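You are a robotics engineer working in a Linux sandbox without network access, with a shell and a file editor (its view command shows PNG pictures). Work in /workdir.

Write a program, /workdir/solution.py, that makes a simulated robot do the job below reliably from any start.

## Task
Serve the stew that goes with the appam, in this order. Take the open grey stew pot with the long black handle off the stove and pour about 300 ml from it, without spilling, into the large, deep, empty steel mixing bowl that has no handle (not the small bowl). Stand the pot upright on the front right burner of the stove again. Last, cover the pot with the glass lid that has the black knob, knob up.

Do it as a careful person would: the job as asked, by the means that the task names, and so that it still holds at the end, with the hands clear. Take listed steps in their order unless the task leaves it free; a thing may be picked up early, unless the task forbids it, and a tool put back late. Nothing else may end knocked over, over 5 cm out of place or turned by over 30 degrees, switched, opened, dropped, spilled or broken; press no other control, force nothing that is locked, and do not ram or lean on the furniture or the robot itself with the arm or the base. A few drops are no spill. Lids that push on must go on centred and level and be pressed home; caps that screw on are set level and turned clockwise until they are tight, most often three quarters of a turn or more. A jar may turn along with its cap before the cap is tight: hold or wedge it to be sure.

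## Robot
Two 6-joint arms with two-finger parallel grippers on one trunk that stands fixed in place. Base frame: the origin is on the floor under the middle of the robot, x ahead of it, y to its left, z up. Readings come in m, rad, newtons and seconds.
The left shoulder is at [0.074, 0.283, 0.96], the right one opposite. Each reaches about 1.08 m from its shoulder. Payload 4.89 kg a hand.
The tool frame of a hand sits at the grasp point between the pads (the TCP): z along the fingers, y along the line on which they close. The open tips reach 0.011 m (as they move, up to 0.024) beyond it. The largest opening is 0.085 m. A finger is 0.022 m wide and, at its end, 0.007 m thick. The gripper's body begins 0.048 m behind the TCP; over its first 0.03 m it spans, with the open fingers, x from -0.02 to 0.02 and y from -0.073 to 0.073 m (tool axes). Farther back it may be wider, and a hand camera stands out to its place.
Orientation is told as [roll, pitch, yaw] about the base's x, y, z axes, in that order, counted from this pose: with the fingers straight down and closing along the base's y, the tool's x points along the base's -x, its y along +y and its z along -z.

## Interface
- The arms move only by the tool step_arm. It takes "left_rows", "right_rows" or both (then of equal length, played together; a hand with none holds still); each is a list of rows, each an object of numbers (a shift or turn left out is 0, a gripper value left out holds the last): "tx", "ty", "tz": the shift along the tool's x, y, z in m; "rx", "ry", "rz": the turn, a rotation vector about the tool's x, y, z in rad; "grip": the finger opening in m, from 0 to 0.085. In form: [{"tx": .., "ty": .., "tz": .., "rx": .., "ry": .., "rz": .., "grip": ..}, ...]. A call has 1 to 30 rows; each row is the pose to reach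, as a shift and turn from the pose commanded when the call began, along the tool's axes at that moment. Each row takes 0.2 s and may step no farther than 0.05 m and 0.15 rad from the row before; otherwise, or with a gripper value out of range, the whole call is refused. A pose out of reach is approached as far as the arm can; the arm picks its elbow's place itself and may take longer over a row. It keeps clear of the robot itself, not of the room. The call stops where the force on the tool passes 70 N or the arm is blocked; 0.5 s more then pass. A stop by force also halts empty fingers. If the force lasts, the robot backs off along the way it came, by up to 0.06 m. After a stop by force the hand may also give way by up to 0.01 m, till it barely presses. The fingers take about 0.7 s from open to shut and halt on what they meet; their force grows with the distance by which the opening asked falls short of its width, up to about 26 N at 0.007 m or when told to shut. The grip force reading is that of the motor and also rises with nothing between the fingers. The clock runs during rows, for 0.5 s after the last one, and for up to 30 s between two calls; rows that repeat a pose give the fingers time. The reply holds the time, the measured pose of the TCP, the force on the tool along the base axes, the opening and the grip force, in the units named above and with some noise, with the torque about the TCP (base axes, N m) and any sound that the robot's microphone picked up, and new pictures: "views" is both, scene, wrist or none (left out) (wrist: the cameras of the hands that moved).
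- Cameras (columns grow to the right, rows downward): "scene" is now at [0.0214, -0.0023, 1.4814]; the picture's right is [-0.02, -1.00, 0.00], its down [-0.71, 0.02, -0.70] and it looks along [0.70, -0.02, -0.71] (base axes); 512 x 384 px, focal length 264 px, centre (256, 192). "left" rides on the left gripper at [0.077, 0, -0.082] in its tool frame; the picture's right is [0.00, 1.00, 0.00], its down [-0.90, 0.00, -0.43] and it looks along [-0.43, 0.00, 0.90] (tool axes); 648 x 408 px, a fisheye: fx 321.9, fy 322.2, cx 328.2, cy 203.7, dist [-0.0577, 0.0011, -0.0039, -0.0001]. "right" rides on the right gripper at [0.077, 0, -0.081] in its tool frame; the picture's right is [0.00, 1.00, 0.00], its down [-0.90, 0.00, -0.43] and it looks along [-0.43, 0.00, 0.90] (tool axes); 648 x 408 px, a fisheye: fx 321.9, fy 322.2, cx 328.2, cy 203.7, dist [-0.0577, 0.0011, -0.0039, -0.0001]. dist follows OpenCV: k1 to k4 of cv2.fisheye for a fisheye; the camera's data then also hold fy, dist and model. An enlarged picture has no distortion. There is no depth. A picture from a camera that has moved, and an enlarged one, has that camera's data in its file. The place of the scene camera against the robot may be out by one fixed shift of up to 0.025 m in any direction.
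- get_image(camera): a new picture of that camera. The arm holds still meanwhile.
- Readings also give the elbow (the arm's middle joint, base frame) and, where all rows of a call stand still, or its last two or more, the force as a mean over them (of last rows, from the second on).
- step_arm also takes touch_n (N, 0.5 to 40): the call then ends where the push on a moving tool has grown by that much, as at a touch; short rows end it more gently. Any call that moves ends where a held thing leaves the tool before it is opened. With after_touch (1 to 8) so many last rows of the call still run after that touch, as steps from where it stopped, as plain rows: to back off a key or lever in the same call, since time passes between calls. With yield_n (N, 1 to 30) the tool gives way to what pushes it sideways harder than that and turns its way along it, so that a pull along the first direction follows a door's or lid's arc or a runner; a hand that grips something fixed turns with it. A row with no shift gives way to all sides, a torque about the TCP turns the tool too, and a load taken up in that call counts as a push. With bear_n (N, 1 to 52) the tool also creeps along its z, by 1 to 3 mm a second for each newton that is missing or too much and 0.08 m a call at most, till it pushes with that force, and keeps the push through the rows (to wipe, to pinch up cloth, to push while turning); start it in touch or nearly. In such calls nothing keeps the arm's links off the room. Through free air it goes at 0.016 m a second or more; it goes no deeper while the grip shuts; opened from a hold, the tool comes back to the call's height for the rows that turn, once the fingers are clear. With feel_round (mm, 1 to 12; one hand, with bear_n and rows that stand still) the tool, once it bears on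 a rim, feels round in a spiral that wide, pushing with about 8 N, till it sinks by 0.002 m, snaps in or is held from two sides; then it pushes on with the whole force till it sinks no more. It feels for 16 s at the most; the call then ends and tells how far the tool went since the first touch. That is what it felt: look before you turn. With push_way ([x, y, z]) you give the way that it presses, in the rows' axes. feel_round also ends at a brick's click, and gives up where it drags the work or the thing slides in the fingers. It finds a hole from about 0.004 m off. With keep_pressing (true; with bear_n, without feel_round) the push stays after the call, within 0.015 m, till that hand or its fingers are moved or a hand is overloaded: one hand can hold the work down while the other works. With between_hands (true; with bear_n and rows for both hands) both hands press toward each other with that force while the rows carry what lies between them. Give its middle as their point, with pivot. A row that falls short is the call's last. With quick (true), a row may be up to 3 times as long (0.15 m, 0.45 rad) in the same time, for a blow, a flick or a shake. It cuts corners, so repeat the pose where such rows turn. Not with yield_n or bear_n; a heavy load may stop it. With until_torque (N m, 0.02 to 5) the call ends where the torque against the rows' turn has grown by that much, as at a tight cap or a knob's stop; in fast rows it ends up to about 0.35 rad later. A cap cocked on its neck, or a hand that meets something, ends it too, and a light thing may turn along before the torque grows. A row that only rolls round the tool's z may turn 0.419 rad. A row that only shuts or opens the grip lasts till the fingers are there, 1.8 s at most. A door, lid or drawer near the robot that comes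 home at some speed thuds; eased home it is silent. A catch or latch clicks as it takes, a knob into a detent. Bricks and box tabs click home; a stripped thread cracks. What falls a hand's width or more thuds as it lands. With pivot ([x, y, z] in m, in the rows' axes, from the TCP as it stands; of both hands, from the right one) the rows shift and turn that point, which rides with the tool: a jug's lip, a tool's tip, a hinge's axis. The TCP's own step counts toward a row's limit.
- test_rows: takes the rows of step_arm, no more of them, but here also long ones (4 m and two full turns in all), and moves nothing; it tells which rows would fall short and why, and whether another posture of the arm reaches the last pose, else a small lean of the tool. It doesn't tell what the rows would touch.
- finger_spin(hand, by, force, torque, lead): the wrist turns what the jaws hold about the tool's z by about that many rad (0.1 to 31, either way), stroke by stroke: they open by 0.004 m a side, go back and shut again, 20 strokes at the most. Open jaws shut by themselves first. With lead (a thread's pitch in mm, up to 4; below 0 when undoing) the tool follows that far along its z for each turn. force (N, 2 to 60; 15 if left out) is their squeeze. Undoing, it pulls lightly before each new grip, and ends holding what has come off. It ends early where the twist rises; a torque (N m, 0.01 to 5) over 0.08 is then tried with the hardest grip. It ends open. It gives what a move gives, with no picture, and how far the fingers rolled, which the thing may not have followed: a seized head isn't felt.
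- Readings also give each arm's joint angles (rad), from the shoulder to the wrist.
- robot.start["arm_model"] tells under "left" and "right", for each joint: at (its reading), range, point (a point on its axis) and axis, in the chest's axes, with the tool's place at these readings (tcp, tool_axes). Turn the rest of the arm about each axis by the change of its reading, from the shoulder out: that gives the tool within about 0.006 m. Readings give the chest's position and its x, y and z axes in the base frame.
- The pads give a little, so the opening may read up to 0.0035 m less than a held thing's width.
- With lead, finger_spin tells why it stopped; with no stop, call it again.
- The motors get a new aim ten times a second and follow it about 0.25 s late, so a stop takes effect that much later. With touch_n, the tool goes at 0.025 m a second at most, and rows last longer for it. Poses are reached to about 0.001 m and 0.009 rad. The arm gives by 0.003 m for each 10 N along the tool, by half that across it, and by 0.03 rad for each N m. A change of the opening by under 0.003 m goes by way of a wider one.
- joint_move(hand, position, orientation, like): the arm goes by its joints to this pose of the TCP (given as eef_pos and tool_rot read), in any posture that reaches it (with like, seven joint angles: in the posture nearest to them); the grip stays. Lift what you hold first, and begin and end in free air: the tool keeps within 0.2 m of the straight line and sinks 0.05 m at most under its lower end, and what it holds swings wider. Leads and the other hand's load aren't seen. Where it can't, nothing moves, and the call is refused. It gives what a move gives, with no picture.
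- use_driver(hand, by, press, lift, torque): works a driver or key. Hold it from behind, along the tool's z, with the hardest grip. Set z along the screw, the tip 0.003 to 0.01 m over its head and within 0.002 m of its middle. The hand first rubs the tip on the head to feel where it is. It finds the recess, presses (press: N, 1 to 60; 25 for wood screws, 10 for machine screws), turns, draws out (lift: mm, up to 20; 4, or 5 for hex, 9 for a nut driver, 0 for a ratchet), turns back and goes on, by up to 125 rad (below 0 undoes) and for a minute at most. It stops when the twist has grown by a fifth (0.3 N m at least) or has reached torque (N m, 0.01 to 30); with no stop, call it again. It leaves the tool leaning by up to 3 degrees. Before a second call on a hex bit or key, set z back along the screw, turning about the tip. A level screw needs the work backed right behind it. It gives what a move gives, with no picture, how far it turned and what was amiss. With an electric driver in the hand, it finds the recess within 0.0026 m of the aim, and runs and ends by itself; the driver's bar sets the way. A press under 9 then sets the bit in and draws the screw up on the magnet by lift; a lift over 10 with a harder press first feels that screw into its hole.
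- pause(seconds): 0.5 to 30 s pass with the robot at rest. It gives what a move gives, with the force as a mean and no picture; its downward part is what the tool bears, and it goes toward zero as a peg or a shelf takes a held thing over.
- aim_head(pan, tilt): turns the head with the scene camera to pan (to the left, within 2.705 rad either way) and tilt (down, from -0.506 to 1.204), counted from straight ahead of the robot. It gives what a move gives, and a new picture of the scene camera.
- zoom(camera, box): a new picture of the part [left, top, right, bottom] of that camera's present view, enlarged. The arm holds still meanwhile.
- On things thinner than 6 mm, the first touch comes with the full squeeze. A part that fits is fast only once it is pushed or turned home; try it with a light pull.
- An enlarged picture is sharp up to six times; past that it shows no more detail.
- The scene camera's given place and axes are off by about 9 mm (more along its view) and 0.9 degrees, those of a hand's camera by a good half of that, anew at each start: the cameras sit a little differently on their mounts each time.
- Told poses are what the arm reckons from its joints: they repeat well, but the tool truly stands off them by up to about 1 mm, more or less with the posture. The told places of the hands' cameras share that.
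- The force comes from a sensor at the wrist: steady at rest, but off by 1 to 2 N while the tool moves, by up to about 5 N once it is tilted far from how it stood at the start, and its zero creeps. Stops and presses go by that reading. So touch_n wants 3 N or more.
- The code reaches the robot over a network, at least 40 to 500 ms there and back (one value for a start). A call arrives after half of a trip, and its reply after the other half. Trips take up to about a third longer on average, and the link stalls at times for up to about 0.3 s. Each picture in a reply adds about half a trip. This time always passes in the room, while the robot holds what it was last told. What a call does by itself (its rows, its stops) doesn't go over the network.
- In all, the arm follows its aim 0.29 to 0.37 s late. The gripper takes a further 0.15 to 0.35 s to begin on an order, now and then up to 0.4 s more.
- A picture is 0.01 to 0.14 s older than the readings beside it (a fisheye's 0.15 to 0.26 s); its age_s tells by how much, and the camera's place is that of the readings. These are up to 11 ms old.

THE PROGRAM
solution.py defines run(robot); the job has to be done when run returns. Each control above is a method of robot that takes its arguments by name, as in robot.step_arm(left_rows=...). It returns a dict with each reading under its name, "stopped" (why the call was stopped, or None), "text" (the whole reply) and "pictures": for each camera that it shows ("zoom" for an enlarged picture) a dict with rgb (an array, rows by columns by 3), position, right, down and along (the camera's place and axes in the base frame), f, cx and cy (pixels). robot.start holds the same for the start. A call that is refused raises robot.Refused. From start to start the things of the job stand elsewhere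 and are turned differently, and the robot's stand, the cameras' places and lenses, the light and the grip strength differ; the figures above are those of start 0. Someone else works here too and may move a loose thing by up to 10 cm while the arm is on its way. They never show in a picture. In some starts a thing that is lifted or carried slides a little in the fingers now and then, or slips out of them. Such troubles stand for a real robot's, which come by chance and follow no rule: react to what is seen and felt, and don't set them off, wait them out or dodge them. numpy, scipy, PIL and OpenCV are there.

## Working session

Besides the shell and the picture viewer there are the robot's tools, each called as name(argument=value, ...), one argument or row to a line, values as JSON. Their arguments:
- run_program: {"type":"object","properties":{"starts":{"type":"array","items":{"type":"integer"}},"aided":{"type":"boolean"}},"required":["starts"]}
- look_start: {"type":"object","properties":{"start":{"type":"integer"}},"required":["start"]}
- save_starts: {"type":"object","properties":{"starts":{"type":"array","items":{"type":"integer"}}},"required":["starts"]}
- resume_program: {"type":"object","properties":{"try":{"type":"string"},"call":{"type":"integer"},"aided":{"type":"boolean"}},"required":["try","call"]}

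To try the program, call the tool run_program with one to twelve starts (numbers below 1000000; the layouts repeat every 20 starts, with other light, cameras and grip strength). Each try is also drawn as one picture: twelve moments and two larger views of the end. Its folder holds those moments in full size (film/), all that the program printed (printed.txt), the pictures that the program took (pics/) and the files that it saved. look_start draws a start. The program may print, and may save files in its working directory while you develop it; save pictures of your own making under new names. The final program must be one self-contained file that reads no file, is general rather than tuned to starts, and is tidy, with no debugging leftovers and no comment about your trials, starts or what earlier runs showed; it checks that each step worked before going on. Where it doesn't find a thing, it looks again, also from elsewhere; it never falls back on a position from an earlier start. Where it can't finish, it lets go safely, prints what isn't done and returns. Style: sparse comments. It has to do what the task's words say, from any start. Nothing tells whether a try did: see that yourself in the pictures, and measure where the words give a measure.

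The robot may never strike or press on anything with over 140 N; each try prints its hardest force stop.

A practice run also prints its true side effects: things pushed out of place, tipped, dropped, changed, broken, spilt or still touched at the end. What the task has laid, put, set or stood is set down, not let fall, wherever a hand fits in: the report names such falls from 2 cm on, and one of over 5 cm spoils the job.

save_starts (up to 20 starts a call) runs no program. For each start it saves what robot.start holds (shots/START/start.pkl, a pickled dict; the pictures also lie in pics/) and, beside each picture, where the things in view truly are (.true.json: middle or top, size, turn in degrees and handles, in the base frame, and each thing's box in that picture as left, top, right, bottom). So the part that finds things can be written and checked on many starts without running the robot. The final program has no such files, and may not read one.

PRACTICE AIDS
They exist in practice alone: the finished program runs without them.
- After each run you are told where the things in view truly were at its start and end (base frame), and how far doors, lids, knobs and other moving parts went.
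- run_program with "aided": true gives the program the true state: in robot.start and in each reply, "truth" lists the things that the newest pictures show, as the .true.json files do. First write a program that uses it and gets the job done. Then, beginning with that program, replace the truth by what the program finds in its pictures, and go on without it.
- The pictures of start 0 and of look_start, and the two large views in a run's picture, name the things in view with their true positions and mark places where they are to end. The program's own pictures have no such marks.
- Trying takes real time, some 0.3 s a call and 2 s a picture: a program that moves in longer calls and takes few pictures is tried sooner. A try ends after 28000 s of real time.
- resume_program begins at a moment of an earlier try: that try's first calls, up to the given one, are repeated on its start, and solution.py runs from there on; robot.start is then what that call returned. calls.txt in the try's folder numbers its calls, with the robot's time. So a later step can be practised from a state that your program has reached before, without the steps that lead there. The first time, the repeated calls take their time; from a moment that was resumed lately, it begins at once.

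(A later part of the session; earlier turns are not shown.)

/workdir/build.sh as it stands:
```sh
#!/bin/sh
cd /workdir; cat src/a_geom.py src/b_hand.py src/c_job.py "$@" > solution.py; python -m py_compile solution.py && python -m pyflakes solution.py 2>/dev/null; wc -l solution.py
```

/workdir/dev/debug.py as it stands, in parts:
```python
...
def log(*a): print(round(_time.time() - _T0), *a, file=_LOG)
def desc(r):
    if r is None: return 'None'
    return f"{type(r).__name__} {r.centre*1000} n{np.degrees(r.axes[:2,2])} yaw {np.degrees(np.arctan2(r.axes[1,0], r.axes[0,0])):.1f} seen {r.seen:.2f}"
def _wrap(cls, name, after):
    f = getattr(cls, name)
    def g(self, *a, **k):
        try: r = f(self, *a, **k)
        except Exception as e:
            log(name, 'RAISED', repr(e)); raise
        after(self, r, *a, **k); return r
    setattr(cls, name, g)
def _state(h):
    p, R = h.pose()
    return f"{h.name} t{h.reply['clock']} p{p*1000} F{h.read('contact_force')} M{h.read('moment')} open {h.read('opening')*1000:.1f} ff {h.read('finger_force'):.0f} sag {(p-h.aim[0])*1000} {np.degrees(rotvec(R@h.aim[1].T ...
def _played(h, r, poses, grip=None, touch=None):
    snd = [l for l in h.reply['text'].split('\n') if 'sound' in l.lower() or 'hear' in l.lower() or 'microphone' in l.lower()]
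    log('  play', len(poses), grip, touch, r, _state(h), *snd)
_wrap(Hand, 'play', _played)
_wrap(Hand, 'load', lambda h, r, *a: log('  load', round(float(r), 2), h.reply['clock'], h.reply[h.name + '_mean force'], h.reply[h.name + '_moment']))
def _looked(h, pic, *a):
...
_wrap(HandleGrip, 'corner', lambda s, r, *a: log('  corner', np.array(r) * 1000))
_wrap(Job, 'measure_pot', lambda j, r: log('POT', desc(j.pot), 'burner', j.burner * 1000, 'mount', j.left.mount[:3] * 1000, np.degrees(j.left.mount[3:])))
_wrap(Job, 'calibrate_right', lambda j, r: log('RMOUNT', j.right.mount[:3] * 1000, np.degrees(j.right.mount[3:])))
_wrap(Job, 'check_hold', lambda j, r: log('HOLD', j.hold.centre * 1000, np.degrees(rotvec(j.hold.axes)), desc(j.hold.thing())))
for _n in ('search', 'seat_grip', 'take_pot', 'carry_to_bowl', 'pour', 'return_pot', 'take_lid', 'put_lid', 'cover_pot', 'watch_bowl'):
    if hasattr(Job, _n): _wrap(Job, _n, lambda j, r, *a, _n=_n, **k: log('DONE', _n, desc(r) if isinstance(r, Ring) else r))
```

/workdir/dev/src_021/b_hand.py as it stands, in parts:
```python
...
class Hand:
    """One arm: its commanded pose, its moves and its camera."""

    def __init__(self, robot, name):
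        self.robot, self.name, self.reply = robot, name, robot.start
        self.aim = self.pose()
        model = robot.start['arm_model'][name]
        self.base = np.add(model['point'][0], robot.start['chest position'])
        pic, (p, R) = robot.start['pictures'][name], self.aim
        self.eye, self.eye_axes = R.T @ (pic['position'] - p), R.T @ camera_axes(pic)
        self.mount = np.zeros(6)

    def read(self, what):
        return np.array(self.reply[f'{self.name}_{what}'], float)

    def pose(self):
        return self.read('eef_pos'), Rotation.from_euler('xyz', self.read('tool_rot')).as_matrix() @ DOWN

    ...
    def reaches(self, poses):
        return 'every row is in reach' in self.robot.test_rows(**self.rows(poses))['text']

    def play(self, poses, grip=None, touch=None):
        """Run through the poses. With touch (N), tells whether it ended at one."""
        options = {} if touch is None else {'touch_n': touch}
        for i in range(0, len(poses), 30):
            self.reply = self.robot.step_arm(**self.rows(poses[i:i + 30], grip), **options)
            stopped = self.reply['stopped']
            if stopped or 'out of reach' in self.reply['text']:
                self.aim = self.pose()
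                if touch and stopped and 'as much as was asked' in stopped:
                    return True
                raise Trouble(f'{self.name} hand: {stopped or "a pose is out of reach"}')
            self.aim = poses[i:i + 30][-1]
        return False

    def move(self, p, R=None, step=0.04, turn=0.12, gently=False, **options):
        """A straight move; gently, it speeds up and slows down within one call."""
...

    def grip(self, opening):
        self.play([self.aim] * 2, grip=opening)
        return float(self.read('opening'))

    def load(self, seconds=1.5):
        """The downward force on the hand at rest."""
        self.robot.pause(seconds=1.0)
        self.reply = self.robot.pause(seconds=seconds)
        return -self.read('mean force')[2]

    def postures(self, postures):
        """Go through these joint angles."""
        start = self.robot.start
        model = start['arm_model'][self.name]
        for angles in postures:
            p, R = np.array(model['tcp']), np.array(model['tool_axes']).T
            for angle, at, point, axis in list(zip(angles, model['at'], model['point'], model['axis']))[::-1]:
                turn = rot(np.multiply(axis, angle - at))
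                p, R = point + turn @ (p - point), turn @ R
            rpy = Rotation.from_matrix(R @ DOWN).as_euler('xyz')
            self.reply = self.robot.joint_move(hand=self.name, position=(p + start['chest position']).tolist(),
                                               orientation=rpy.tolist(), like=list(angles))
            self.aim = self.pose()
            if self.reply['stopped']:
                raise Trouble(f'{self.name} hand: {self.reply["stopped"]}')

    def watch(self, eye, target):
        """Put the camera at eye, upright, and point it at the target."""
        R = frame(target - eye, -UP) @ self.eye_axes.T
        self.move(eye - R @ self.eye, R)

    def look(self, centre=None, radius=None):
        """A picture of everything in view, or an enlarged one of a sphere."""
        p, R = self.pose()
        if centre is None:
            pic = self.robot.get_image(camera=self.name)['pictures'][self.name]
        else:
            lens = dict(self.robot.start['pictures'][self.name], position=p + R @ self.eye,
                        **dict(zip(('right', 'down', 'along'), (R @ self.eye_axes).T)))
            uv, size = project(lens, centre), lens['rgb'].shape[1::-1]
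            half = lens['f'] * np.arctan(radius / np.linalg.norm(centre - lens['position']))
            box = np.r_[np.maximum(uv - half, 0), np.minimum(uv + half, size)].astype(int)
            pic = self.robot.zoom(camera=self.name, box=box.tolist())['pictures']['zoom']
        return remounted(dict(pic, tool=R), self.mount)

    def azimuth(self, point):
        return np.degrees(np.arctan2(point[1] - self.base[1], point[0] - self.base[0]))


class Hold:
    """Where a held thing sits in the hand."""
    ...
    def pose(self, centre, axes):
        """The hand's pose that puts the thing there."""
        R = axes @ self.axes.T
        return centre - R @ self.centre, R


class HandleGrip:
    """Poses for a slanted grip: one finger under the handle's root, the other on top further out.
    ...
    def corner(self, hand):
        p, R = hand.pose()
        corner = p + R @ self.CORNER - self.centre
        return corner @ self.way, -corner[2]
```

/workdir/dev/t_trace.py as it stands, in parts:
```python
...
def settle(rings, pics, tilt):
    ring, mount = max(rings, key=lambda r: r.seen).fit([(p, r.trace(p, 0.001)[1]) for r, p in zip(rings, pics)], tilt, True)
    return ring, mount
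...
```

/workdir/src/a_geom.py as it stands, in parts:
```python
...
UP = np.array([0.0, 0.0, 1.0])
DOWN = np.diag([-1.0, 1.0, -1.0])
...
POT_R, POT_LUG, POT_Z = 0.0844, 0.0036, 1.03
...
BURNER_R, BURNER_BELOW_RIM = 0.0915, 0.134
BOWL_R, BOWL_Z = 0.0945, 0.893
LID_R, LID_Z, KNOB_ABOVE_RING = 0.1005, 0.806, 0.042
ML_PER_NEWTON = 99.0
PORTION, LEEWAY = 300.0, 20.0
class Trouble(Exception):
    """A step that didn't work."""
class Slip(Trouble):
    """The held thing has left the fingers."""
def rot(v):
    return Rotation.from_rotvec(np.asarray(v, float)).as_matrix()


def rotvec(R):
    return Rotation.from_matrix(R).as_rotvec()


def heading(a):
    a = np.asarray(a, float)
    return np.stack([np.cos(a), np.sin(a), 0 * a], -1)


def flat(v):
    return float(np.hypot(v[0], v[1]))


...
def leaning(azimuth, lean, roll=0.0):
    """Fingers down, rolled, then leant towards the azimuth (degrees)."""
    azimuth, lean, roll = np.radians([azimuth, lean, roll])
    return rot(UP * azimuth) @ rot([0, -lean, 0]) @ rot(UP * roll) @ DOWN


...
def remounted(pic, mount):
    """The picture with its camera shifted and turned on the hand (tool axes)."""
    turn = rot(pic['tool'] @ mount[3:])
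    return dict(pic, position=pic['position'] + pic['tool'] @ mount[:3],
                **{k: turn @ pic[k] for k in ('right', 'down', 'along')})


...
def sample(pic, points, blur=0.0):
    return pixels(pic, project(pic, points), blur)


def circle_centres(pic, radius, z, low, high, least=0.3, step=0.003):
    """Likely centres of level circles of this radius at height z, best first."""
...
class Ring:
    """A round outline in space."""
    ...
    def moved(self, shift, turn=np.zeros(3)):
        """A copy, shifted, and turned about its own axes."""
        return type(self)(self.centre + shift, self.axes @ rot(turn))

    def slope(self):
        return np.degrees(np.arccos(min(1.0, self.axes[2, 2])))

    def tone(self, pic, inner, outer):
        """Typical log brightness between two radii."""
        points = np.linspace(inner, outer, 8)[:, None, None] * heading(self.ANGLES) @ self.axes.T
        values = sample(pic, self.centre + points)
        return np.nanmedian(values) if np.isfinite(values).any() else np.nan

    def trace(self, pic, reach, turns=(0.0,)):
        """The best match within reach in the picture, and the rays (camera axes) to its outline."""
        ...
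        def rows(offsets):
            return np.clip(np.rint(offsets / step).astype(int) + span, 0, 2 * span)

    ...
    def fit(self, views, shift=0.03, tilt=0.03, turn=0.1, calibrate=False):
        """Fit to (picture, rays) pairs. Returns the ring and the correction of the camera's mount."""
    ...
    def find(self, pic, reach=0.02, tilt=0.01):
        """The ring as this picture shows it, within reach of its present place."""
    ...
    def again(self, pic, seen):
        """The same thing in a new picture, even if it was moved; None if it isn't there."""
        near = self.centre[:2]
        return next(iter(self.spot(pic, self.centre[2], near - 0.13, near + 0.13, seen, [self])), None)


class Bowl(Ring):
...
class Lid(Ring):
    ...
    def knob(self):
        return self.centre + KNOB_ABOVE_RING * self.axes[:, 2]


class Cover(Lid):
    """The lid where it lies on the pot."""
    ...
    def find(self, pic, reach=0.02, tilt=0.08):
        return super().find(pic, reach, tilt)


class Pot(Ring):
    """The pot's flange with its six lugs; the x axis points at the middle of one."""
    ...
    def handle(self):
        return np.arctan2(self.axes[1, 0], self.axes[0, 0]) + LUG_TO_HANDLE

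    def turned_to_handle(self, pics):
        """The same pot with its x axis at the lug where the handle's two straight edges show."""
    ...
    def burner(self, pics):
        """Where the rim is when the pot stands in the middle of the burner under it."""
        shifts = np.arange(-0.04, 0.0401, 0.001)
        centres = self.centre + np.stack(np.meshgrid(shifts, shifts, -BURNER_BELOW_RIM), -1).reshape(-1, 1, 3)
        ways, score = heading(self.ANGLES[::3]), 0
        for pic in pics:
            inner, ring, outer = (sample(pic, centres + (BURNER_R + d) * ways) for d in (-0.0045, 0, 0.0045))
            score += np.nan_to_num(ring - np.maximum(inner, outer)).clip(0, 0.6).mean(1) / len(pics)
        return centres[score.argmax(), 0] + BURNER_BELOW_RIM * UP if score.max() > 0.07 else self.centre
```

```bash
cd /workdir && cat > dev/t_burner2.py <<'E'
import pickle, sys, time, re
exec(open('src/a_geom.py').read())
np.set_printoptions(precision=1, suppress=True, linewidth=170)
def scan(centre, pics, reach, step):
    shifts = np.arange(-reach, reach + 1e-6, step)
    centres = centre + np.stack(np.meshgrid(shifts, shifts, -BURNER_BELOW_RIM), -1).reshape(-1, 1, 3)
    ways, score = heading(Ring.ANGLES[::3]), 0
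    for pic in pics:
        inner, ring, outer = (sample(pic, centres + (BURNER_R + d) * ways) for d in (-0.0045, 0, 0.0045))
        score += np.nan_to_num(ring - np.maximum(inner, outer)).clip(0, 0.6).mean(1) / len(pics)
    far = np.linalg.norm(centres[:,0]-centres[score.argmax(),0],axis=1)>0.012
    return centres[score.argmax(), 0]*1000, round(score.max(),3), round(score[far].max(),3)
for s in (0,5,15,17):
    run=f'runs/021_start{s}'
    l=[l for l in open(run+'/log.txt') if ' POT ' in l][0]
    v=[float(x) for x in re.findall(r'-?\d+\.?\d*', l)]
    c=np.array(v[1:4])/1000; mount=np.r_[np.array(v[-6:-3])/1000, np.radians(v[-3:])]
    pics=[remounted(pickle.load(open(f'{run}/p0{k}_left.pkl','rb')),mount) for k in (4,5,6,7)]
    t=time.time(); print(s, scan(c,pics,0.04,0.001), scan(c,pics,0.12,0.002), time.time()-t)
for s in (0,1,3,4,5,8,12,15):
    D = pickle.load(open(f'runs/020_start{s}/data.pkl','rb'))
    T = {x['name']: np.array(x['centre']) for k in D for x in D[k]['truth']}
    C = T['stew pot'] + [0.034, -0.011, 0.045]
    print(s, scan(C,[D[k] for k in ('top-90','top0','top90','side')],0.12,0.002))
pic = pickle.load(open('runs/021_start5/p24_left.pkl','rb'))
c=Cover([0.739,0.299,1.03]); r=c.again(pic,0.7); print(r.centre, r.seen, r.slope(), r.moved(0.03 * UP).tone(pic, 0.002, 0.02), r.tone(pic, 0.045, 0.065))
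pic = pickle.load(open('runs/021_start5/p03_left.pkl','rb')); print(c.again(pic,0.5))
E
python dev/t_burner2.py
```

```text
0 (array([791.1, 347.9, 896.3]), np.float32(0.098), np.float32(0.046)) (array([792.1, 348.9, 896.3]), np.float32(0.088), np.float32(0.043)) 1.4954886436462402
5 (array([740.2, 298.7, 896. ]), np.float32(0.097), np.float32(0.046)) (array([741.2, 299.7, 896. ]), np.float32(0.089), np.float32(0.046)) 1.4928905963897705
15 (array([792.8, 250.2, 896.4]), np.float32(0.105), np.float32(0.042)) (array([792.8, 249.2, 896.4]), np.float32(0.102), np.float32(0.039)) 1.3370873928070068
17 (array([841.2, 350.2, 896.1]), np.float32(0.102), np.float32(0.062)) (array([840.2, 348.2, 896.1]), np.float32(0.097), np.float32(0.056)) 1.369774341583252
0 (array([791., 347., 896.]), np.float32(0.09), np.float32(0.046))
1 (array([833., 308., 896.]), np.float32(0.058), np.float32(0.057))
3 (array([745., 240., 896.]), np.float32(0.056), np.float32(0.054))
4 (array([841., 242., 896.]), np.float32(0.06), np.float32(0.054))
5 (array([737., 298., 896.]), np.float32(0.075), np.float32(0.052))
8 (array([831., 299., 896.]), np.float32(0.063), np.float32(0.062))
12 (array([745., 351., 896.]), np.float32(0.096), np.float32(0.038))
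15 (array([797., 253., 896.]), np.float32(0.07), np.float32(0.04))
[0.7 0.3 1. ] 0.9444444444444444 3.7308903683364525 3.870233 4.7379856
None
```

```bash
cd /workdir && python - <<'E'
a = open('src/a_geom.py').read()
a = a.replace("shifts = np.arange(-0.04, 0.0401, 0.001)", "shifts = np.arange(-0.12, 0.121, 0.002)")
open('src/a_geom.py', 'w').write(a)

b = open('src/b_hand.py').read()
b = b.replace('''    def __init__(self, robot, name):
        self.robot, self.name, self.reply = robot, name, robot.start
        self.aim = self.pose()
''', '''    def __init__(self, robot, name, readings):
        self.robot, self.name, self.readings = robot, name, readings
        self.aim = self.pose()
''')
b = b.replace('''    def read(self, what):
        return np.array(self.reply[f'{self.name}_{what}'], float)
''', '''    def call(self, control, **arguments):
        reply = getattr(self.robot, control)(**arguments)
        self.readings.update(reply)
        return reply

    def read(self, what):
        return np.array(self.readings[f'{self.name}_{what}'], float)
''')
b = b.replace('''            self.reply = self.robot.step_arm(**self.rows(poses[i:i + 30], grip), **options)
            stopped = self.reply['stopped']
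            if stopped or 'out of reach' in self.reply['text']:
                self.aim = self.pose()
                if touch and stopped and 'as much as was asked' in stopped:
                    return True
                raise Trouble(f'{self.name} hand: {stopped or "a pose is out of reach"}')
''', '''            reply = self.call('step_arm', **self.rows(poses[i:i + 30], grip), **options)
            if reply['stopped'] or 'out of reach' in reply['text']:
                self.aim, why = self.pose(), reply['stopped'] or 'a pose is out of reach'
                if 'as much as was asked' in why:
                    return True
                raise (Slip if 'left the tool' in why else Trouble)(f'{self.name} hand: {why}')
''')
b = b.replace('''    def grip(self, opening):
''', '''    def settle(self):
        """Count further moves from where the hand truly is."""
        self.aim = self.pose()[0], self.aim[1]

    def grip(self, opening):
''')
b = b.replace('''    def load(self, seconds=1.5):
        """The downward force on the hand at rest."""
        self.robot.pause(seconds=1.0)
        self.reply = self.robot.pause(seconds=seconds)
''', '''    def load(self, seconds=0.5):
        """The downward force on the hand at rest."""
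        self.call('pause', seconds=0.5)
        self.call('pause', seconds=seconds)
''')
b = b.replace('''            self.reply = self.robot.joint_move(hand=self.name, position=(p + start['chest position']).tolist(),
                                               orientation=rpy.tolist(), like=list(angles))
            self.aim = self.pose()
            if self.reply['stopped']:
                raise Trouble(f'{self.name} hand: {self.reply["stopped"]}')
''', '''            reply = self.call('joint_move', hand=self.name, position=(p + start['chest position']).tolist(),
                              orientation=rpy.tolist(), like=list(angles))
            self.aim = self.pose()
            if reply['stopped']:
                raise Trouble(f'{self.name} hand: {reply["stopped"]}')
''')
b = b.replace("pic = self.robot.get_image(camera=self.name)['pictures'][self.name]", "pic = self.call('get_image', camera=self.name)['pictures'][self.name]")
b = b.replace("pic = self.robot.zoom(camera=self.name, box=box.tolist())['pictures']['zoom']", "pic = self.call('zoom', camera=self.name, box=box.tolist())['pictures']['zoom']")
open('src/b_hand.py', 'w').write(b)
E
cat > src/c_job.py <<'E'


# ---------------------------------------------------------------- the job

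# Joint angles that turn the left wrist over, from fingers down to fingers level.
WRIST_TURN = [(-0.1, -0.1, 0, 1.6, 1.3, 0.6, -0.3), (-0.1, -0.1, 0, 1.6, 1.0, 0.25, -0.3),
              (-0.1, -0.1, 0, 1.6, 0.8, -0.25, -0.3), (-0.1, -0.1, 0, 1.6, 0.4, -0.25, -0.3),
              (-0.1, -0.1, 0, 1.6, 0.0, -0.5, -0.3), (-0.1, -0.1, 0, 1.6, 0.0, -1.0, -0.3),
              (-0.1, -0.1, 0, 1.6, 0.0, -1.6, -0.5), (0.1, 0.0, 0, 1.6, 0.0, -2.2, -0.7)]
WRIST_DOWN = (-0.1, -0.2, 0, 1.47, 1.26, 1.57, -0.1)
LEFT_REST, RIGHT_REST = np.array([0.5, 0.35, 1.3]), np.array([0.3, -0.6, 1.25])
STOVE_VIEWS = np.array([[0.6, 0.33, 1.3], [0.6, 0.12, 1.3], [0.6, 0.55, 1.3]])
COUNTER_VIEWS = np.array([[0.48, -0.25, 1.27], [0.55, -0.5, 1.22], [0.55, -0.02, 1.22]])
CARRY_HEIGHT, READY_TILT, FIRST_TILT = 0.05, 13.0, 26.0


class Job:
    def __init__(self, robot):
        readings = dict(robot.start)
        self.left, self.right = Hand(robot, 'left', readings), Hand(robot, 'right', readings)
        self.troubles = (Trouble, robot.Refused)
        self.bowl = self.pot = self.burner = self.hold = None
        self.poured, self.stands, self.covered = 0.0, True, False

    def run(self):
        try:
            self.persist(self.serve, 4)
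            self.persist(self.cover_pot, 6)
        except self.troubles:
            steps = {'pouring the stew': self.served(), 'standing the pot on its burner': self.stands,
                     'covering the pot': self.covered}
            print('Not done:', ', '.join(step for step, done in steps.items() if not done) or 'clearing the hands')
        else:
            print(f'Done: about {self.poured:.0f} ml served, the pot is back on its burner and covered.')

    def persist(self, step, attempts):
        for remaining in reversed(range(attempts)):
            try:
                return step()
            except self.troubles as trouble:
                print(f'Trouble: {trouble}')
                if not remaining or self.hold:
                    raise

    def served(self):
        return self.poured > PORTION - LEEWAY

    # ---- finding things

    def search(self, kind, z):
        """Find a thing on the counter with the right hand's camera, and confirm it from close by."""
        hand = self.right
        for view in COUNTER_VIEWS:
            hand.move(view, DOWN)
            for guess in kind.spot(hand.look(), z, (0.3, -0.85), (0.85, 0.25), 0.5):
                hand.move(np.r_[guess.centre[:2], z + 0.22], DOWN)
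                thing = guess.again(hand.look(), 0.75)
                if thing:
                    return thing
        raise Trouble(f"the {kind.__name__.lower()} wasn't found")

    def watch_stove(self):
        self.right.watch(self.pot.centre + [-0.1, -0.24, 0.28], self.pot.centre + 0.03 * UP)

    def see(self, guess, enough=0.75):
        """The thing as the right hand sees it near the guess, or None."""
        pic = self.right.look(guess.centre, guess.radius + 0.045)
        for turn in np.r_[np.zeros((1, 3)), 0.1 * heading(np.arange(4) * np.pi / 2)]:
            thing = guess.moved(0, turn).find(pic, 0.03, 0.1)
            if thing.seen > enough:
                return thing
        return None

    def pot_from_above(self):
        """Pictures of the pot with the wrist rolled three ways, each with the pot as it shows there."""
        hand = self.left
        for view in STOVE_VIEWS:
            hand.move(view, leaning(0, 5))
            for pot in Pot.spot(hand.look(), POT_Z, (0.5, -0.05), (0.98, 0.7), 0.35):
                sights = []
                for roll in (-90, 0, 90):
                    R = leaning(0, 15, roll)
                    hand.move(pot.centre - [0.04, 0, 0] - 0.17 * R[:, 2], R)
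                    pic = hand.look(pot.centre - [0.03, 0, 0], 0.17)
                    pot = pot.again(pic, 0.8)
                    if not pot:
                        break
                    sights.append((pic, pot))
                else:
                    return sights
        raise Trouble("the pot wasn't found")

    def measure_pot(self, sights):
        """Add a view from the front, and fix the pot, its handle, its burner and both cameras' mounts."""
        left, right, pot = self.left, self.right, sights[-1][1]
        self.pot = pot
        self.watch_stove()
        left.move(pot.centre + [-0.18, 0, 0.085], leaning(5, 82, 180))
        pic = left.look(pot.centre - [0.02, 0, 0.04], 0.17)
        views = [(pic, pot.trace(pic, 0.001)[1]) for pic, pot in (*sights, (pic, pot.find(pic)))]
        pot, mount = pot.fit(views, calibrate=True)
        if pot.seen < 0.8:
            raise Trouble('the pot was moved')
        left.mount = left.mount + mount
        pics = [remounted(pic, mount) for pic, _ in views]
        self.pot = pot.turned_to_handle(pics[:3])
        if self.burner is None:
            self.burner = pot.burner(pics)

        pic = right.look(pot.centre, 0.13)
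        seen = pot.find(pic)
        if seen.seen < 0.7 or np.linalg.norm(seen.centre - pot.centre) > 0.025:
            raise Trouble('the pot was moved')
        view = pic, seen.trace(pic, 0.001)[1]
        right.mount = right.mount + pot.fit([view], shift=0.0005, tilt=0.003, turn=0.003, calibrate=True)[1]

    def bowl_stays(self):
        """Look at the bowl again; tells whether it is still where it was."""
        old = self.bowl.centre
        for eye in ([0, -0.19, 0.33], [0.08, -0.14, 0.36], [-0.08, -0.2, 0.33]):
            self.right.watch(old + eye, old + [0, 0.05, 0.02])
            for centre in circle_centres(self.right.look(), BOWL_R, old[2], old[:2] - 0.12, old[:2] + 0.12, 0.45):
                stays = flat(centre - old) < 0.012
                self.bowl = self.bowl if stays else Bowl(centre)
                return stays
        self.bowl = None
        raise Trouble('the bowl is out of sight')

    # ---- the pot

    def serve(self):
        if not self.served() and not self.bowl:
            self.bowl = self.search(Bowl, BOWL_Z)
        self.right.move(RIGHT_REST, DOWN)
        sights = self.pot_from_above()
        self.left.move(LEFT_REST, DOWN)
        self.left.postures(WRIST_TURN)
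        try:
            self.measure_pot(sights)
            self.take_pot()
            try:
                if not self.served():
                    self.pour()
            except Slip:
                raise
            except self.troubles:
                self.return_pot()
                raise
            self.return_pot()
        finally:
            self.clear_stove()

    def clear_stove(self):
        """Take both hands away, the left one empty and pointing down again."""
        hand = self.left
        if self.hold and hand.read('opening') > 0.05:
            hand.move(hand.aim[0] - 0.3 * UP, step=0.002, touch=7)
            self.leave_handle()
        elif self.hold:
            self.hold = None
            hand.move(hand.aim[0] - 0.07 * hand.aim[1][:, 2], step=0.01)
        self.right.move(RIGHT_REST, DOWN)
        hand.move(np.r_[hand.aim[0][:2], 1.25], grip=0.085)
        hand.postures([*WRIST_TURN[::-1], WRIST_DOWN])

    def seat_grip(self, grip):
        """Feel for the pot's wall and the ledge under the handle, and shut the fingers there."""
        hand, below = self.left, grip.LEDGE + 0.005
        if hand.move(*grip.pose(grip.WALL + 0.01, below), step=0.005, touch=4):
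            return False
        if not hand.move(*grip.pose(grip.WALL - 0.007, below), step=0.001, touch=3):
            return False
        out = grip.corner(hand)[0] + 0.002
        hand.move(*grip.pose(out, below))
        if not hand.move(*grip.pose(out, grip.LEDGE - 0.007), step=0.001, touch=3):
            return False
        below = grip.corner(hand)[1]
        if out > grip.WALL + 0.006 or below > grip.LEDGE + 0.0035:
            return False
        hand.play([grip.pose(out, below, roll) for roll in (51, 48, 46, 44, 43)])
        return 0.066 < hand.grip(0.0) < 0.072

    def leave_handle(self):
        hand, grip = self.left, HandleGrip(self.hold.thing() if self.hold else self.pot)
        self.hold = None
        hand.grip(float(np.clip(hand.read('opening') + 0.004, grip.OPENING, 0.085)))
        out, below = grip.corner(hand)
        low = max(below, grip.LEDGE) + 0.005
        hand.move(*grip.pose(out + 0.004, low, 55), step=0.003, turn=0.06)
        hand.move(*grip.pose(0.22, low, 55), step=0.02)
        hand.move(*grip.pose(0.23, -0.05))

    def take_pot(self):
        hand, grip = self.left, HandleGrip(self.pot)
        path = [grip.pose(0.23, -0.05), grip.pose(0.21, grip.LEDGE + 0.005), grip.pose(0.09, grip.LEDGE, 43)]
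        if not hand.reaches(path):
            raise Trouble("the pot's handle is out of reach")
        hand.move(*path[0], grip=grip.OPENING)
        blocked = hand.move(*path[1], step=0.005, touch=8)
        empty, seen = hand.load(), self.see(self.pot)
        if blocked or not seen or flat(seen.centre - self.pot.centre) > 0.004:
            raise Trouble('the pot was moved')
        if self.seat_grip(grip):
            self.hold, self.stands = Hold(hand, self.pot), False
            p, R = hand.aim
            hand.move(p + 0.014 * UP, rot(0.04 * np.cross(UP, grip.way)) @ R, step=0.003, turn=0.01)
            if hand.load() - empty > 12 and hand.read('opening') > 0.065:
                hand.move(p + CARRY_HEIGHT * UP, step=0.006, gently=True)
                self.check_hold()
                return
            hand.move(p, R, step=0.003, turn=0.01, touch=10)
        self.leave_handle()
        raise Trouble("the pot's handle wasn't gripped well")

    def check_hold(self, slack=0.0):
        """Measure how the pot sits in the fingers; a change within the slack (degrees) is passed over."""
        expected = self.hold.thing()
        seen = self.see(expected)
        if self.left.read('opening') < 0.05:
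            raise Slip('the pot is no longer in the hand')
        if seen and np.degrees(np.linalg.norm(rotvec(seen.axes @ expected.axes.T))) > slack:
            self.hold = Hold(self.left, seen)

    def pouring(self, yaw, tilt, height=None):
        """The hand's pose with the pot's far lip over the middle of the bowl."""
        way = heading(self.pot.handle())
        turn = rot(UP * np.radians(yaw)) @ rot(np.cross(way, UP) * np.radians(tilt))
        lip = self.bowl.centre + (0.116 - 0.001 * tilt) * UP
        if height is not None:
            lip[2] = height
        return self.hold.pose(lip + POT_R * turn @ way, turn @ self.pot.axes)

    def carry_to_bowl(self):
        """Bring the pot over the bowl, tilted but not yet pouring. Returns how far it is turned."""
        hand, high = self.left, self.burner[2] + CARRY_HEIGHT
        for _ in range(6):
            if not self.bowl_stays():
                continue
            for yaw in np.array([116, 101, 86, 131, 71]) - np.degrees(self.pot.handle()):
                if hand.reaches([self.pouring(yaw, 0, high), self.pouring(yaw, READY_TILT), self.pouring(yaw, 38)]):
                    break
            else:
                raise Trouble('the bowl is out of reach')
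            hand.move(*self.pouring(yaw, 0, high), step=0.025, turn=0.04, gently=True)
            self.check_hold()
            if self.bowl_stays():
                hand.move(*self.pouring(yaw, READY_TILT), step=0.012, turn=0.03, gently=True)
                return yaw
        raise Trouble("the bowl doesn't stay in place")

    def raise_pot(self):
        """Level the pot at carrying height."""
        pot = self.hold.thing()
        axes = rot(UP * (pot.handle() - self.pot.handle())) @ self.pot.axes
        centre = np.r_[pot.centre[:2], self.burner[2] + CARRY_HEIGHT]
        self.left.move(*self.hold.pose(centre, axes), step=0.012, turn=0.03, gently=True)

    def pour(self):
        """Pour most of it, weigh, and top up. The force reading shifts with the pose, so it is taken at one pose."""
        hand, tilt, yaw = self.left, FIRST_TILT, None
        ramp = (1 - np.cos(np.linspace(0, np.pi, 12)[1:])) / 2
        for _ in range(8):
            if yaw is None:
                yaw = self.carry_to_bowl()
                before = hand.load(2)
            if not self.bowl_stays():
                self.raise_pot()
                yaw = None
                continue
            self.check_hold(slack=1.5)
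            shares = (*ramp, *[1] * 8, *ramp[-2::-1], 0)
            hand.play([self.pouring(yaw, READY_TILT + share * (tilt - READY_TILT)) for share in shares])
            after = hand.load(2)
            if hand.read('opening') < 0.05:
                raise Slip('the pot is no longer in the hand')
            self.poured, before = self.poured + (before - after) * ML_PER_NEWTON, after
            if self.served():
                return
            tilt += min((PORTION - self.poured - 28) / 22, 5)
        raise Trouble(f'only about {self.poured:.0f} ml came out')

    def return_pot(self):
        hand = self.left

        def over_burner(height):
            return self.hold.pose(self.burner + height * UP, self.pot.axes)

        self.raise_pot()
        hand.move(*over_burner(CARRY_HEIGHT), step=0.025, turn=0.04, gently=True)
        self.watch_stove()
        self.check_hold()
        hand.move(*over_burner(0.012), step=0.008, turn=0.03, gently=True)
        self.check_hold()
        hand.move(*over_burner(0.008), step=0.002, turn=0.01)
        if not hand.move(*over_burner(-0.02), step=0.001, touch=7):
            raise Trouble("the pot didn't meet the burner")
        self.leave_handle()
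        pot = self.see(Pot(self.burner, self.pot.axes))
        if not pot or np.linalg.norm(pot.centre - self.burner) > 0.02 or pot.slope() > 6:
            raise Trouble("the pot doesn't stand well on its burner")
        self.pot, self.stands = pot, True

    # ---- the lid

    def knob_attitude(self, hand, point):
        """The left hand leans to reach far, with its camera on the upper side."""
        return DOWN if hand is self.right else leaning(hand.azimuth(point) - 20, 25, 180)

    def take_lid(self, hand, lid):
        """Grip the knob and lift the lid clear. Returns the hold."""
        R = self.knob_attitude(hand, lid.centre)
        hand.move(lid.knob() + 0.13 * UP, R, grip=0.085)
        for _ in range(6):
            if not hand.reaches([(lid.knob(), R), (lid.knob() + 0.13 * UP, R)]):
                raise Trouble('the lid is out of reach')
            hand.move(lid.knob() + 0.07 * UP)
            found = lid.again(hand.look(), 0.5)
            if not found:
                raise Trouble('the lid is not where it was')
            still, lid = flat(found.centre - lid.centre) < 0.004, found
            if still:
                break
        empty = hand.load()
        hand.settle()
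        hand.move(lid.knob() + 0.025 * UP)
        if hand.move(lid.knob(), step=0.004, touch=4):
            hand.move(hand.aim[0] + 0.003 * UP)
        if hand.aim[0][2] > lid.knob()[2] + 0.008 or not 0.04 < hand.grip(0.0) < 0.056:
            raise Trouble("the lid's knob was missed")
        hold = Hold(hand, lid)
        hand.move(hand.aim[0] + 0.025 * UP, step=0.005)
        if hand.load() - empty < 2:
            raise Trouble("the lid doesn't hang free")
        return hold

    def put_lid(self, hold, centre):
        """Lower the lid, level, till it rests."""
        hand, lid = hold.hand, hold.thing()
        level = rot(np.cross(lid.axes[:, 2], UP)) @ lid.axes
        hand.settle()
        hand.move(*hold.pose(centre + 0.025 * UP, level), step=0.015, gently=True)
        if not hand.move(*hold.pose(centre - 0.025 * UP, level), step=0.002, touch=4):
            raise Trouble('the lid found no support')
        hand.grip(0.085)

    def free_hand(self, hand):
        """Set down what the hand may still hold, open it and raise it."""
        if 0.02 < hand.read('opening') < 0.07:
            hand.move(np.r_[hand.aim[0][:2], LID_Z + 0.03], step=0.003, touch=4)
        hand.grip(0.085)
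        hand.move(hand.aim[0] + np.clip(1.19 - hand.aim[0][2], 0, 0.12) * UP, step=0.02)

    def lid_within_reach(self):
        """Find the lid; where it lies too far for the left hand, the right one moves it towards the bowl."""
        lid = self.search(Lid, LID_Z)
        if flat(lid.centre - self.left.base) < 0.97:
            return lid
        try:
            hold = self.take_lid(self.right, lid)
            spot = hold.thing().centre - 0.025 * UP
            spot[0] = min(spot[0], self.bowl.centre[0])
            while flat(spot - self.left.base) > 0.93 and flat(spot - self.bowl.centre) > 0.24:
                spot[1] += 0.005
            self.put_lid(hold, spot)
        finally:
            self.free_hand(self.right)
        return self.search(Lid, LID_Z)

    def lid_on_pot(self):
        """Look down on the pot. Returns the lid if it lies there."""
        hand, centre = self.left, self.pot.centre
        hand.move(centre + 0.16 * UP, self.knob_attitude(hand, centre))
        lid = Cover(centre).again(hand.look(), 0.6)
        self.covered = bool(lid) and np.linalg.norm(lid.centre - centre) < 0.012 and lid.slope() < 8
        return lid

    def lay_lid(self, lid):
        hand, rim = self.left, self.pot.centre
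        try:
            hold = self.take_lid(hand, lid)
            way, above = hand.aim[0] - rim, rim + 0.11 * UP
            if flat(way) > 0.25:
                hand.move(hand.aim[0] + 0.1 * UP, step=0.03, gently=True)
                hand.move(above + np.r_[way[:2], 0] * 0.25 / flat(way), gently=True)
            hand.move(np.r_[hand.aim[0][:2], above[2]])
            hand.move(above, self.knob_attitude(hand, rim), gently=True)
            self.watch_stove()
            seen = self.see(hold.thing(), 0.6)
            self.put_lid(Hold(hand, seen) if seen else hold, rim)
        finally:
            self.free_hand(hand)

    def cover_pot(self):
        self.right.move(RIGHT_REST, DOWN)
        lid = self.lid_on_pot()
        if not self.covered:
            if not lid:
                lid = self.lid_within_reach()
                self.right.move(RIGHT_REST, DOWN)
            self.lay_lid(lid)
            self.lid_on_pot()
        if not self.covered:
            raise Trouble("the lid doesn't sit well on the pot")


def run(robot):
    Job(robot).run()
E
python - <<'E'
d = open('/workdir/dev/debug.py').read()
d = d.replace("h.reply['clock']", "h.readings['clock']").replace("h.reply['text']", "h.readings['text']").replace("h.reply[h.name", "h.readings[h.name")
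d = d.replace("_wrap(Job, 'measure_pot', lambda j, r: log('POT', desc(j.pot), 'burner', j.burner * 1000, 'mount', j.left.mount[:3] * 1000, np.degrees(j.left.mount[3:])))",
 "_wrap(Job, 'measure_pot', lambda j, r, *a: log('POT', desc(j.pot), 'burner', j.burner * 1000, 'mount', j.left.mount[:3] * 1000, np.degrees(j.left.mount[3:]), 'RMOUNT', j.right.mount[:3] * 1000, np.degrees(j.right.mount[3:])))")
d = d.replace("_wrap(Job, 'calibrate_right', lambda j, r: log('RMOUNT', j.right.mount[:3] * 1000, np.degrees(j.right.mount[3:])))\n", "_wrap(Job, 'see', lambda j, r, g, *a: log('  see', desc(g), '=>', desc(r)))\n_wrap(Ring, 'fit', lambda s, r, v, **k: k.get('calibrate') and log('  calib', desc(r[0])))\n")
d = d.replace("lambda j, r: log('HOLD'", "lambda j, r, **k: log('HOLD'")
d = d.replace("'watch_bowl')", "'bowl_stays', 'lid_on_pot', 'lay_lid', 'serve', 'clear_stove', 'free_hand')")
d = d.replace("desc(r) if isinstance(r, Ring) else r))", "desc(r) if isinstance(r, Ring) else '' if isinstance(r, Hold) else r, round(j.poured)))")
open('/workdir/dev/debug.py', 'w').write(d)
E
./build.sh dev/debug.py; sed -n 1,12p runs/020_start0/printed.txt | cut -c1-400; grep -h dict_keys runs/*/printed.txt | sort | uniq -c | cut -c1-700
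```

```text
916 solution.py
[0.6427 0.37   1.2679] [[0.35, 0.37, 0.86], [-0.56, -0.66, 0.5], [0.75, -0.66, -0.02]]
[-0.124, -0.173, 0.0, 2.075, 0.19, -1.536, -0.007]
      2 dict_keys(['stopped', 'text', 'clock', 'left_eef_pos', 'left_tool_rot', 'left_contact_force', 'left_moment', 'left_opening', 'left_finger_force', 'left_joint angles', 'left_elbow', 'right_eef_pos', 'right_tool_rot', 'right_contact_force', 'right_moment', 'right_opening', 'right_finger_force', 'right_joint angles', 'right_elbow', 'chest position', 'chest axes', 'head pan, tilt', 'truth', 'pictures', 'arm_model'])
```

```bash
cd /workdir && python - <<'E'
c = open('src/c_job.py').read()
c = c.replace('''            self.measure_pot(sights)
            self.take_pot()
''', '''            self.measure_pot(sights)
            if self.served() and self.stands:
                return
            self.take_pot()
''')
c = c.replace('''        if self.burner is None:
            self.burner = pot.burner(pics)

''', '''        if self.burner is None:
            self.burner = pot.burner(pics)
        self.stands = self.on_burner(pot)

''')
c = c.replace('''        return self.poured > PORTION - LEEWAY
''', '''        return self.poured > PORTION - LEEWAY

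    def on_burner(self, pot):
        return np.linalg.norm(pot.centre - self.burner) < 0.02 and pot.slope() < 6
''')
c = c.replace('''        if not pot or np.linalg.norm(pot.centre - self.burner) > 0.02 or pot.slope() > 6:
''', '''        if not (pot and self.on_burner(pot)):
''')
c = c.replace("if self.hold and hand.read('opening') > 0.05:", "if self.hold and hand.grip(0.0) > 0.05:")
c = c.replace('''        pic = left.look(pot.centre - [0.02, 0, 0.04], 0.17)
        views = [(pic, pot.trace(pic, 0.001)[1]) for pic, pot in (*sights, (pic, pot.find(pic)))]
''', '''        front = left.look(pot.centre - [0.02, 0, 0.04], 0.17)
        views = [(pic, seen.trace(pic, 0.001)[1]) for pic, seen in (*sights, (front, pot.find(front)))]
''')
open('src/c_job.py', 'w').write(c)
E
./build.sh dev/debug.py
```

```text
922 solution.py
```

run_program(
  starts=[20,21,24,28],
)

```text
start 20: the program ran to its end; ended at 278 s after 131 calls; force stops 0; side effects: none; picture: runs/022_start20/film.png
truly, at the start (base frame, m): stew pot middle [0.743, 0.354, 0.985], turned -90.0 degrees; steel mixing bowl middle [0.545, 0.046, 0.847], turned 88.0 degrees; large glass lid middle [0.531, -0.365, 0.829], turned -78.0 degrees
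truly, at the end (base frame, m): stew pot middle [0.757, 0.36, 0.985], turned -91.0 degrees; steel mixing bowl middle [0.545, 0.046, 0.847], turned 88.0 degrees; large glass lid middle [0.791, 0.347, 1.051], turned -25.0 degrees; pan support middle [0.792, 0.35, 0.917], turned -44.0 degrees; burner head middle [0.792, 0.35, 0.909], turned 48.0 degrees; pan support middle [1.027, 0.35, 0.916], turned -60.0 degrees; burner head middle [1.027, 0.35, 0.909], turned 0.0 degrees; front right burner knob middle [0.616, 0.34, 0.854], turned to 0.0 degrees (shut 0.0, open 150.0); back right burner knob middle [0.616, 0.46, 0.854], turned to 0.0 degrees (shut 0.0, open 150.0); appam pan middle [0.828, 0.015, 0.826], turned -90.0 degrees; fluted dinner plate middle [0.758, 0.721, 0.949], turned -90.0 degrees; appam pancake middle [0.756, 0.725, 0.948]; pan support middle [0.792, 0.7, 0.916], turned -70.0 degrees; back left burner knob middle [0.616, 0.59, 0.854], turned to 150.0 degrees (shut 0.0, open 150.0)
truly, parts that move: front right burner knob turns from 0 (shut) to 150 (open) degrees: 0 at the start, 0 to 0 on the way, 0 at the end; back right burner knob turns from 0 (shut) to 150 (open) degrees: 0 at the start, 0 to 0 on the way, 0 at the end; back left burner knob turns from 0 (shut) to 150 (open) degrees: 150 at the start, 150 to 150 on the way, 150 at the end; front left burner knob turns from 0 (shut) to 150 (open) degrees: 0 at the start, 0 to 0 on the way, 0 at the end; top drawer slides from 0 (shut) to 475 (open) mm: 0 at the start, 0 to 0 on the way, 0 at the end; second drawer slides from 0 (shut) to 475 (open) mm: 0 at the start, 0 to 0 on the way, 0 at the end
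Done: about 370 ml served, the pot is back on its burner and covered.

start 21: the program ran to its end; ended at 376 s after 200 calls; force stops 0; side effects: none; picture: runs/022_start21/film.png
truly, at the start (base frame, m): stew pot middle [0.793, 0.305, 0.985], turned -90.0 degrees; steel mixing bowl middle [0.606, -0.114, 0.847], turned -113.0 degrees; large glass lid middle [0.592, -0.423, 0.829], turned -170.0 degrees; front right burner knob middle [0.666, 0.29, 0.854], turned to 0.0 degrees (shut 0.0, open 150.0); back right burner knob middle [0.666, 0.41, 0.854], turned to 0.0 degrees (shut 0.0, open 150.0)
truly, at the end (base frame, m): stew pot middle [0.783, 0.308, 0.986], turned -98.0 degrees; steel mixing bowl middle [0.606, -0.114, 0.847], turned -113.0 degrees; large glass lid middle [0.592, -0.423, 0.829], turned -170.0 degrees; front right burner knob middle [0.666, 0.29, 0.854], turned to 0.0 degrees (shut 0.0, open 150.0)
truly, parts that move: front right burner knob turns from 0 (shut) to 150 (open) degrees: 0 at the start, 0 to 0 on the way, 0 at the end; back right burner knob turns from 0 (shut) to 150 (open) degrees: 0 at the start, 0 to 0 on the way, 0 at the end; back left burner knob turns from 0 (shut) to 150 (open) degrees: 150 at the start, 150 to 150 on the way, 150 at the end; front left burner knob turns from 0 (shut) to 150 (open) degrees: 0 at the start, 0 to 0 on the way, 0 at the end
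Trouble: the pot's handle wasn't gripped well
Trouble: the pot's handle wasn't gripped well
Trouble: the pot's handle wasn't gripped well
Trouble: the pot's handle wasn't gripped well
Not done: pouring the stew, standing the pot on its burner, covering the pot

start 24: the program ran to its end; ended at 267 s after 128 calls; force stops 0; side effects: none; picture: runs/022_start24/film.png
truly, at the start (base frame, m): stew pot middle [0.793, 0.254, 0.985], turned -90.0 degrees; steel mixing bowl middle [0.609, -0.071, 0.847], turned -122.0 degrees; large glass lid middle [0.638, -0.324, 0.829], turned -88.0 degrees
truly, at the end (base frame, m): stew pot middle [0.805, 0.26, 0.985], turned -90.0 degrees; steel mixing bowl middle [0.609, -0.071, 0.847], turned -122.0 degrees; large glass lid middle [0.841, 0.248, 1.051], turned -47.0 degrees; pan support middle [0.844, 0.249, 0.917], turned -44.0 degrees; burner head middle [0.842, 0.25, 0.909], turned 48.0 degrees; pan support middle [1.077, 0.25, 0.916], turned -60.0 degrees; burner head middle [1.077, 0.25, 0.909], turned 0.0 degrees; front right burner knob middle [0.666, 0.24, 0.854], turned to 0.0 degrees (shut 0.0, open 150.0); back right burner knob middle [0.666, 0.36, 0.854], turned to 0.0 degrees (shut 0.0, open 150.0); appam pan middle [0.878, -0.085, 0.826], turned -90.0 degrees; fluted dinner plate middle [0.808, 0.621, 0.949], turned -90.0 degrees; back left burner knob middle [0.666, 0.49, 0.854], turned to 150.0 degrees (shut 0.0, open 150.0); appam pancake middle [0.806, 0.625, 0.948]; pan support middle [0.842, 0.6, 0.916], turned -70.0 degrees; burner head middle [0.842, 0.6, 0.909], turned -30.0 degrees
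truly, parts that move: front right burner knob turns from 0 (shut) to 150 (open) degrees: 0 at the start, 0 to 0 on the way, 0 at the end; back right burner knob turns from 0 (shut) to 150 (open) degrees: 0 at the start, 0 to 0 on the way, 0 at the end; back left burner knob turns from 0 (shut) to 150 (open) degrees: 150 at the start, 150 to 150 on the way, 150 at the end; front left burner knob turns from 0 (shut) to 150 (open) degrees: 0 at the start, 0 to 0 on the way, 0 at the end; top drawer slides from 0 (shut) to 475 (open) mm: 0 at the start, 0 to 0 on the way, 0 at the end; second drawer slides from 0 (shut) to 475 (open) mm: 0 at the start, 0 to 0 on the way, 0 at the end
Done: about 323 ml served, the pot is back on its burner and covered.

start 28: the program ran to its end; ended at 288 s after 125 calls; force stops 0; side effects: none; picture: runs/022_start28/film.png
truly, at the start (base frame, m): stew pot middle [0.793, 0.305, 0.985], turned -90.0 degrees; steel mixing bowl middle [0.619, -0.044, 0.847], turned 87.0 degrees; large glass lid middle [0.603, -0.271, 0.829], turned -95.0 degrees; front right burner knob middle [0.666, 0.29, 0.854], turned to 0.0 degrees (shut 0.0, open 150.0); back right burner knob middle [0.666, 0.41, 0.854], turned to 0.0 degrees (shut 0.0, open 150.0)
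truly, at the end (base frame, m): stew pot middle [0.806, 0.306, 0.985], turned -90.0 degrees; steel mixing bowl middle [0.619, -0.044, 0.847], turned 87.0 degrees; large glass lid middle [0.84, 0.296, 1.052], turned -54.0 degrees; pan support middle [0.842, 0.3, 0.917], turned -44.0 degrees; burner head middle [0.842, 0.3, 0.909], turned 48.0 degrees; pan support middle [1.077, 0.3, 0.916], turned -60.0 degrees; burner head middle [1.077, 0.3, 0.909], turned 0.0 degrees; front right burner knob middle [0.666, 0.29, 0.854], turned to 0.0 degrees (shut 0.0, open 150.0); back right burner knob middle [0.666, 0.41, 0.854], turned to 0.0 degrees (shut 0.0, open 150.0); appam pan middle [0.878, -0.035, 0.826], turned -90.0 degrees; fluted dinner plate middle [0.808, 0.671, 0.949], turned -90.0 degrees
truly, parts that move: front right burner knob turns from 0 (shut) to 150 (open) degrees: 0 at the start, 0 to 0 on the way, 0 at the end; back right burner knob turns from 0 (shut) to 150 (open) degrees: 0 at the start, 0 to 0 on the way, 0 at the end; back left burner knob turns from 0 (shut) to 150 (open) degrees: 150 at the start, 150 to 150 on the way, 150 at the end; front left burner knob turns from 0 (shut) to 150 (open) degrees: 0 at the start, 0 to 0 on the way, 0 at the end; top drawer slides from 0 (shut) to 475 (open) mm: 0 at the start, 0 to 0 on the way, 0 at the end; second drawer slides from 0 (shut) to 475 (open) mm: 0 at the start, 0 to 0 on the way, 0 at the end
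Done: about 327 ml served, the pot is back on its burner and covered.
```

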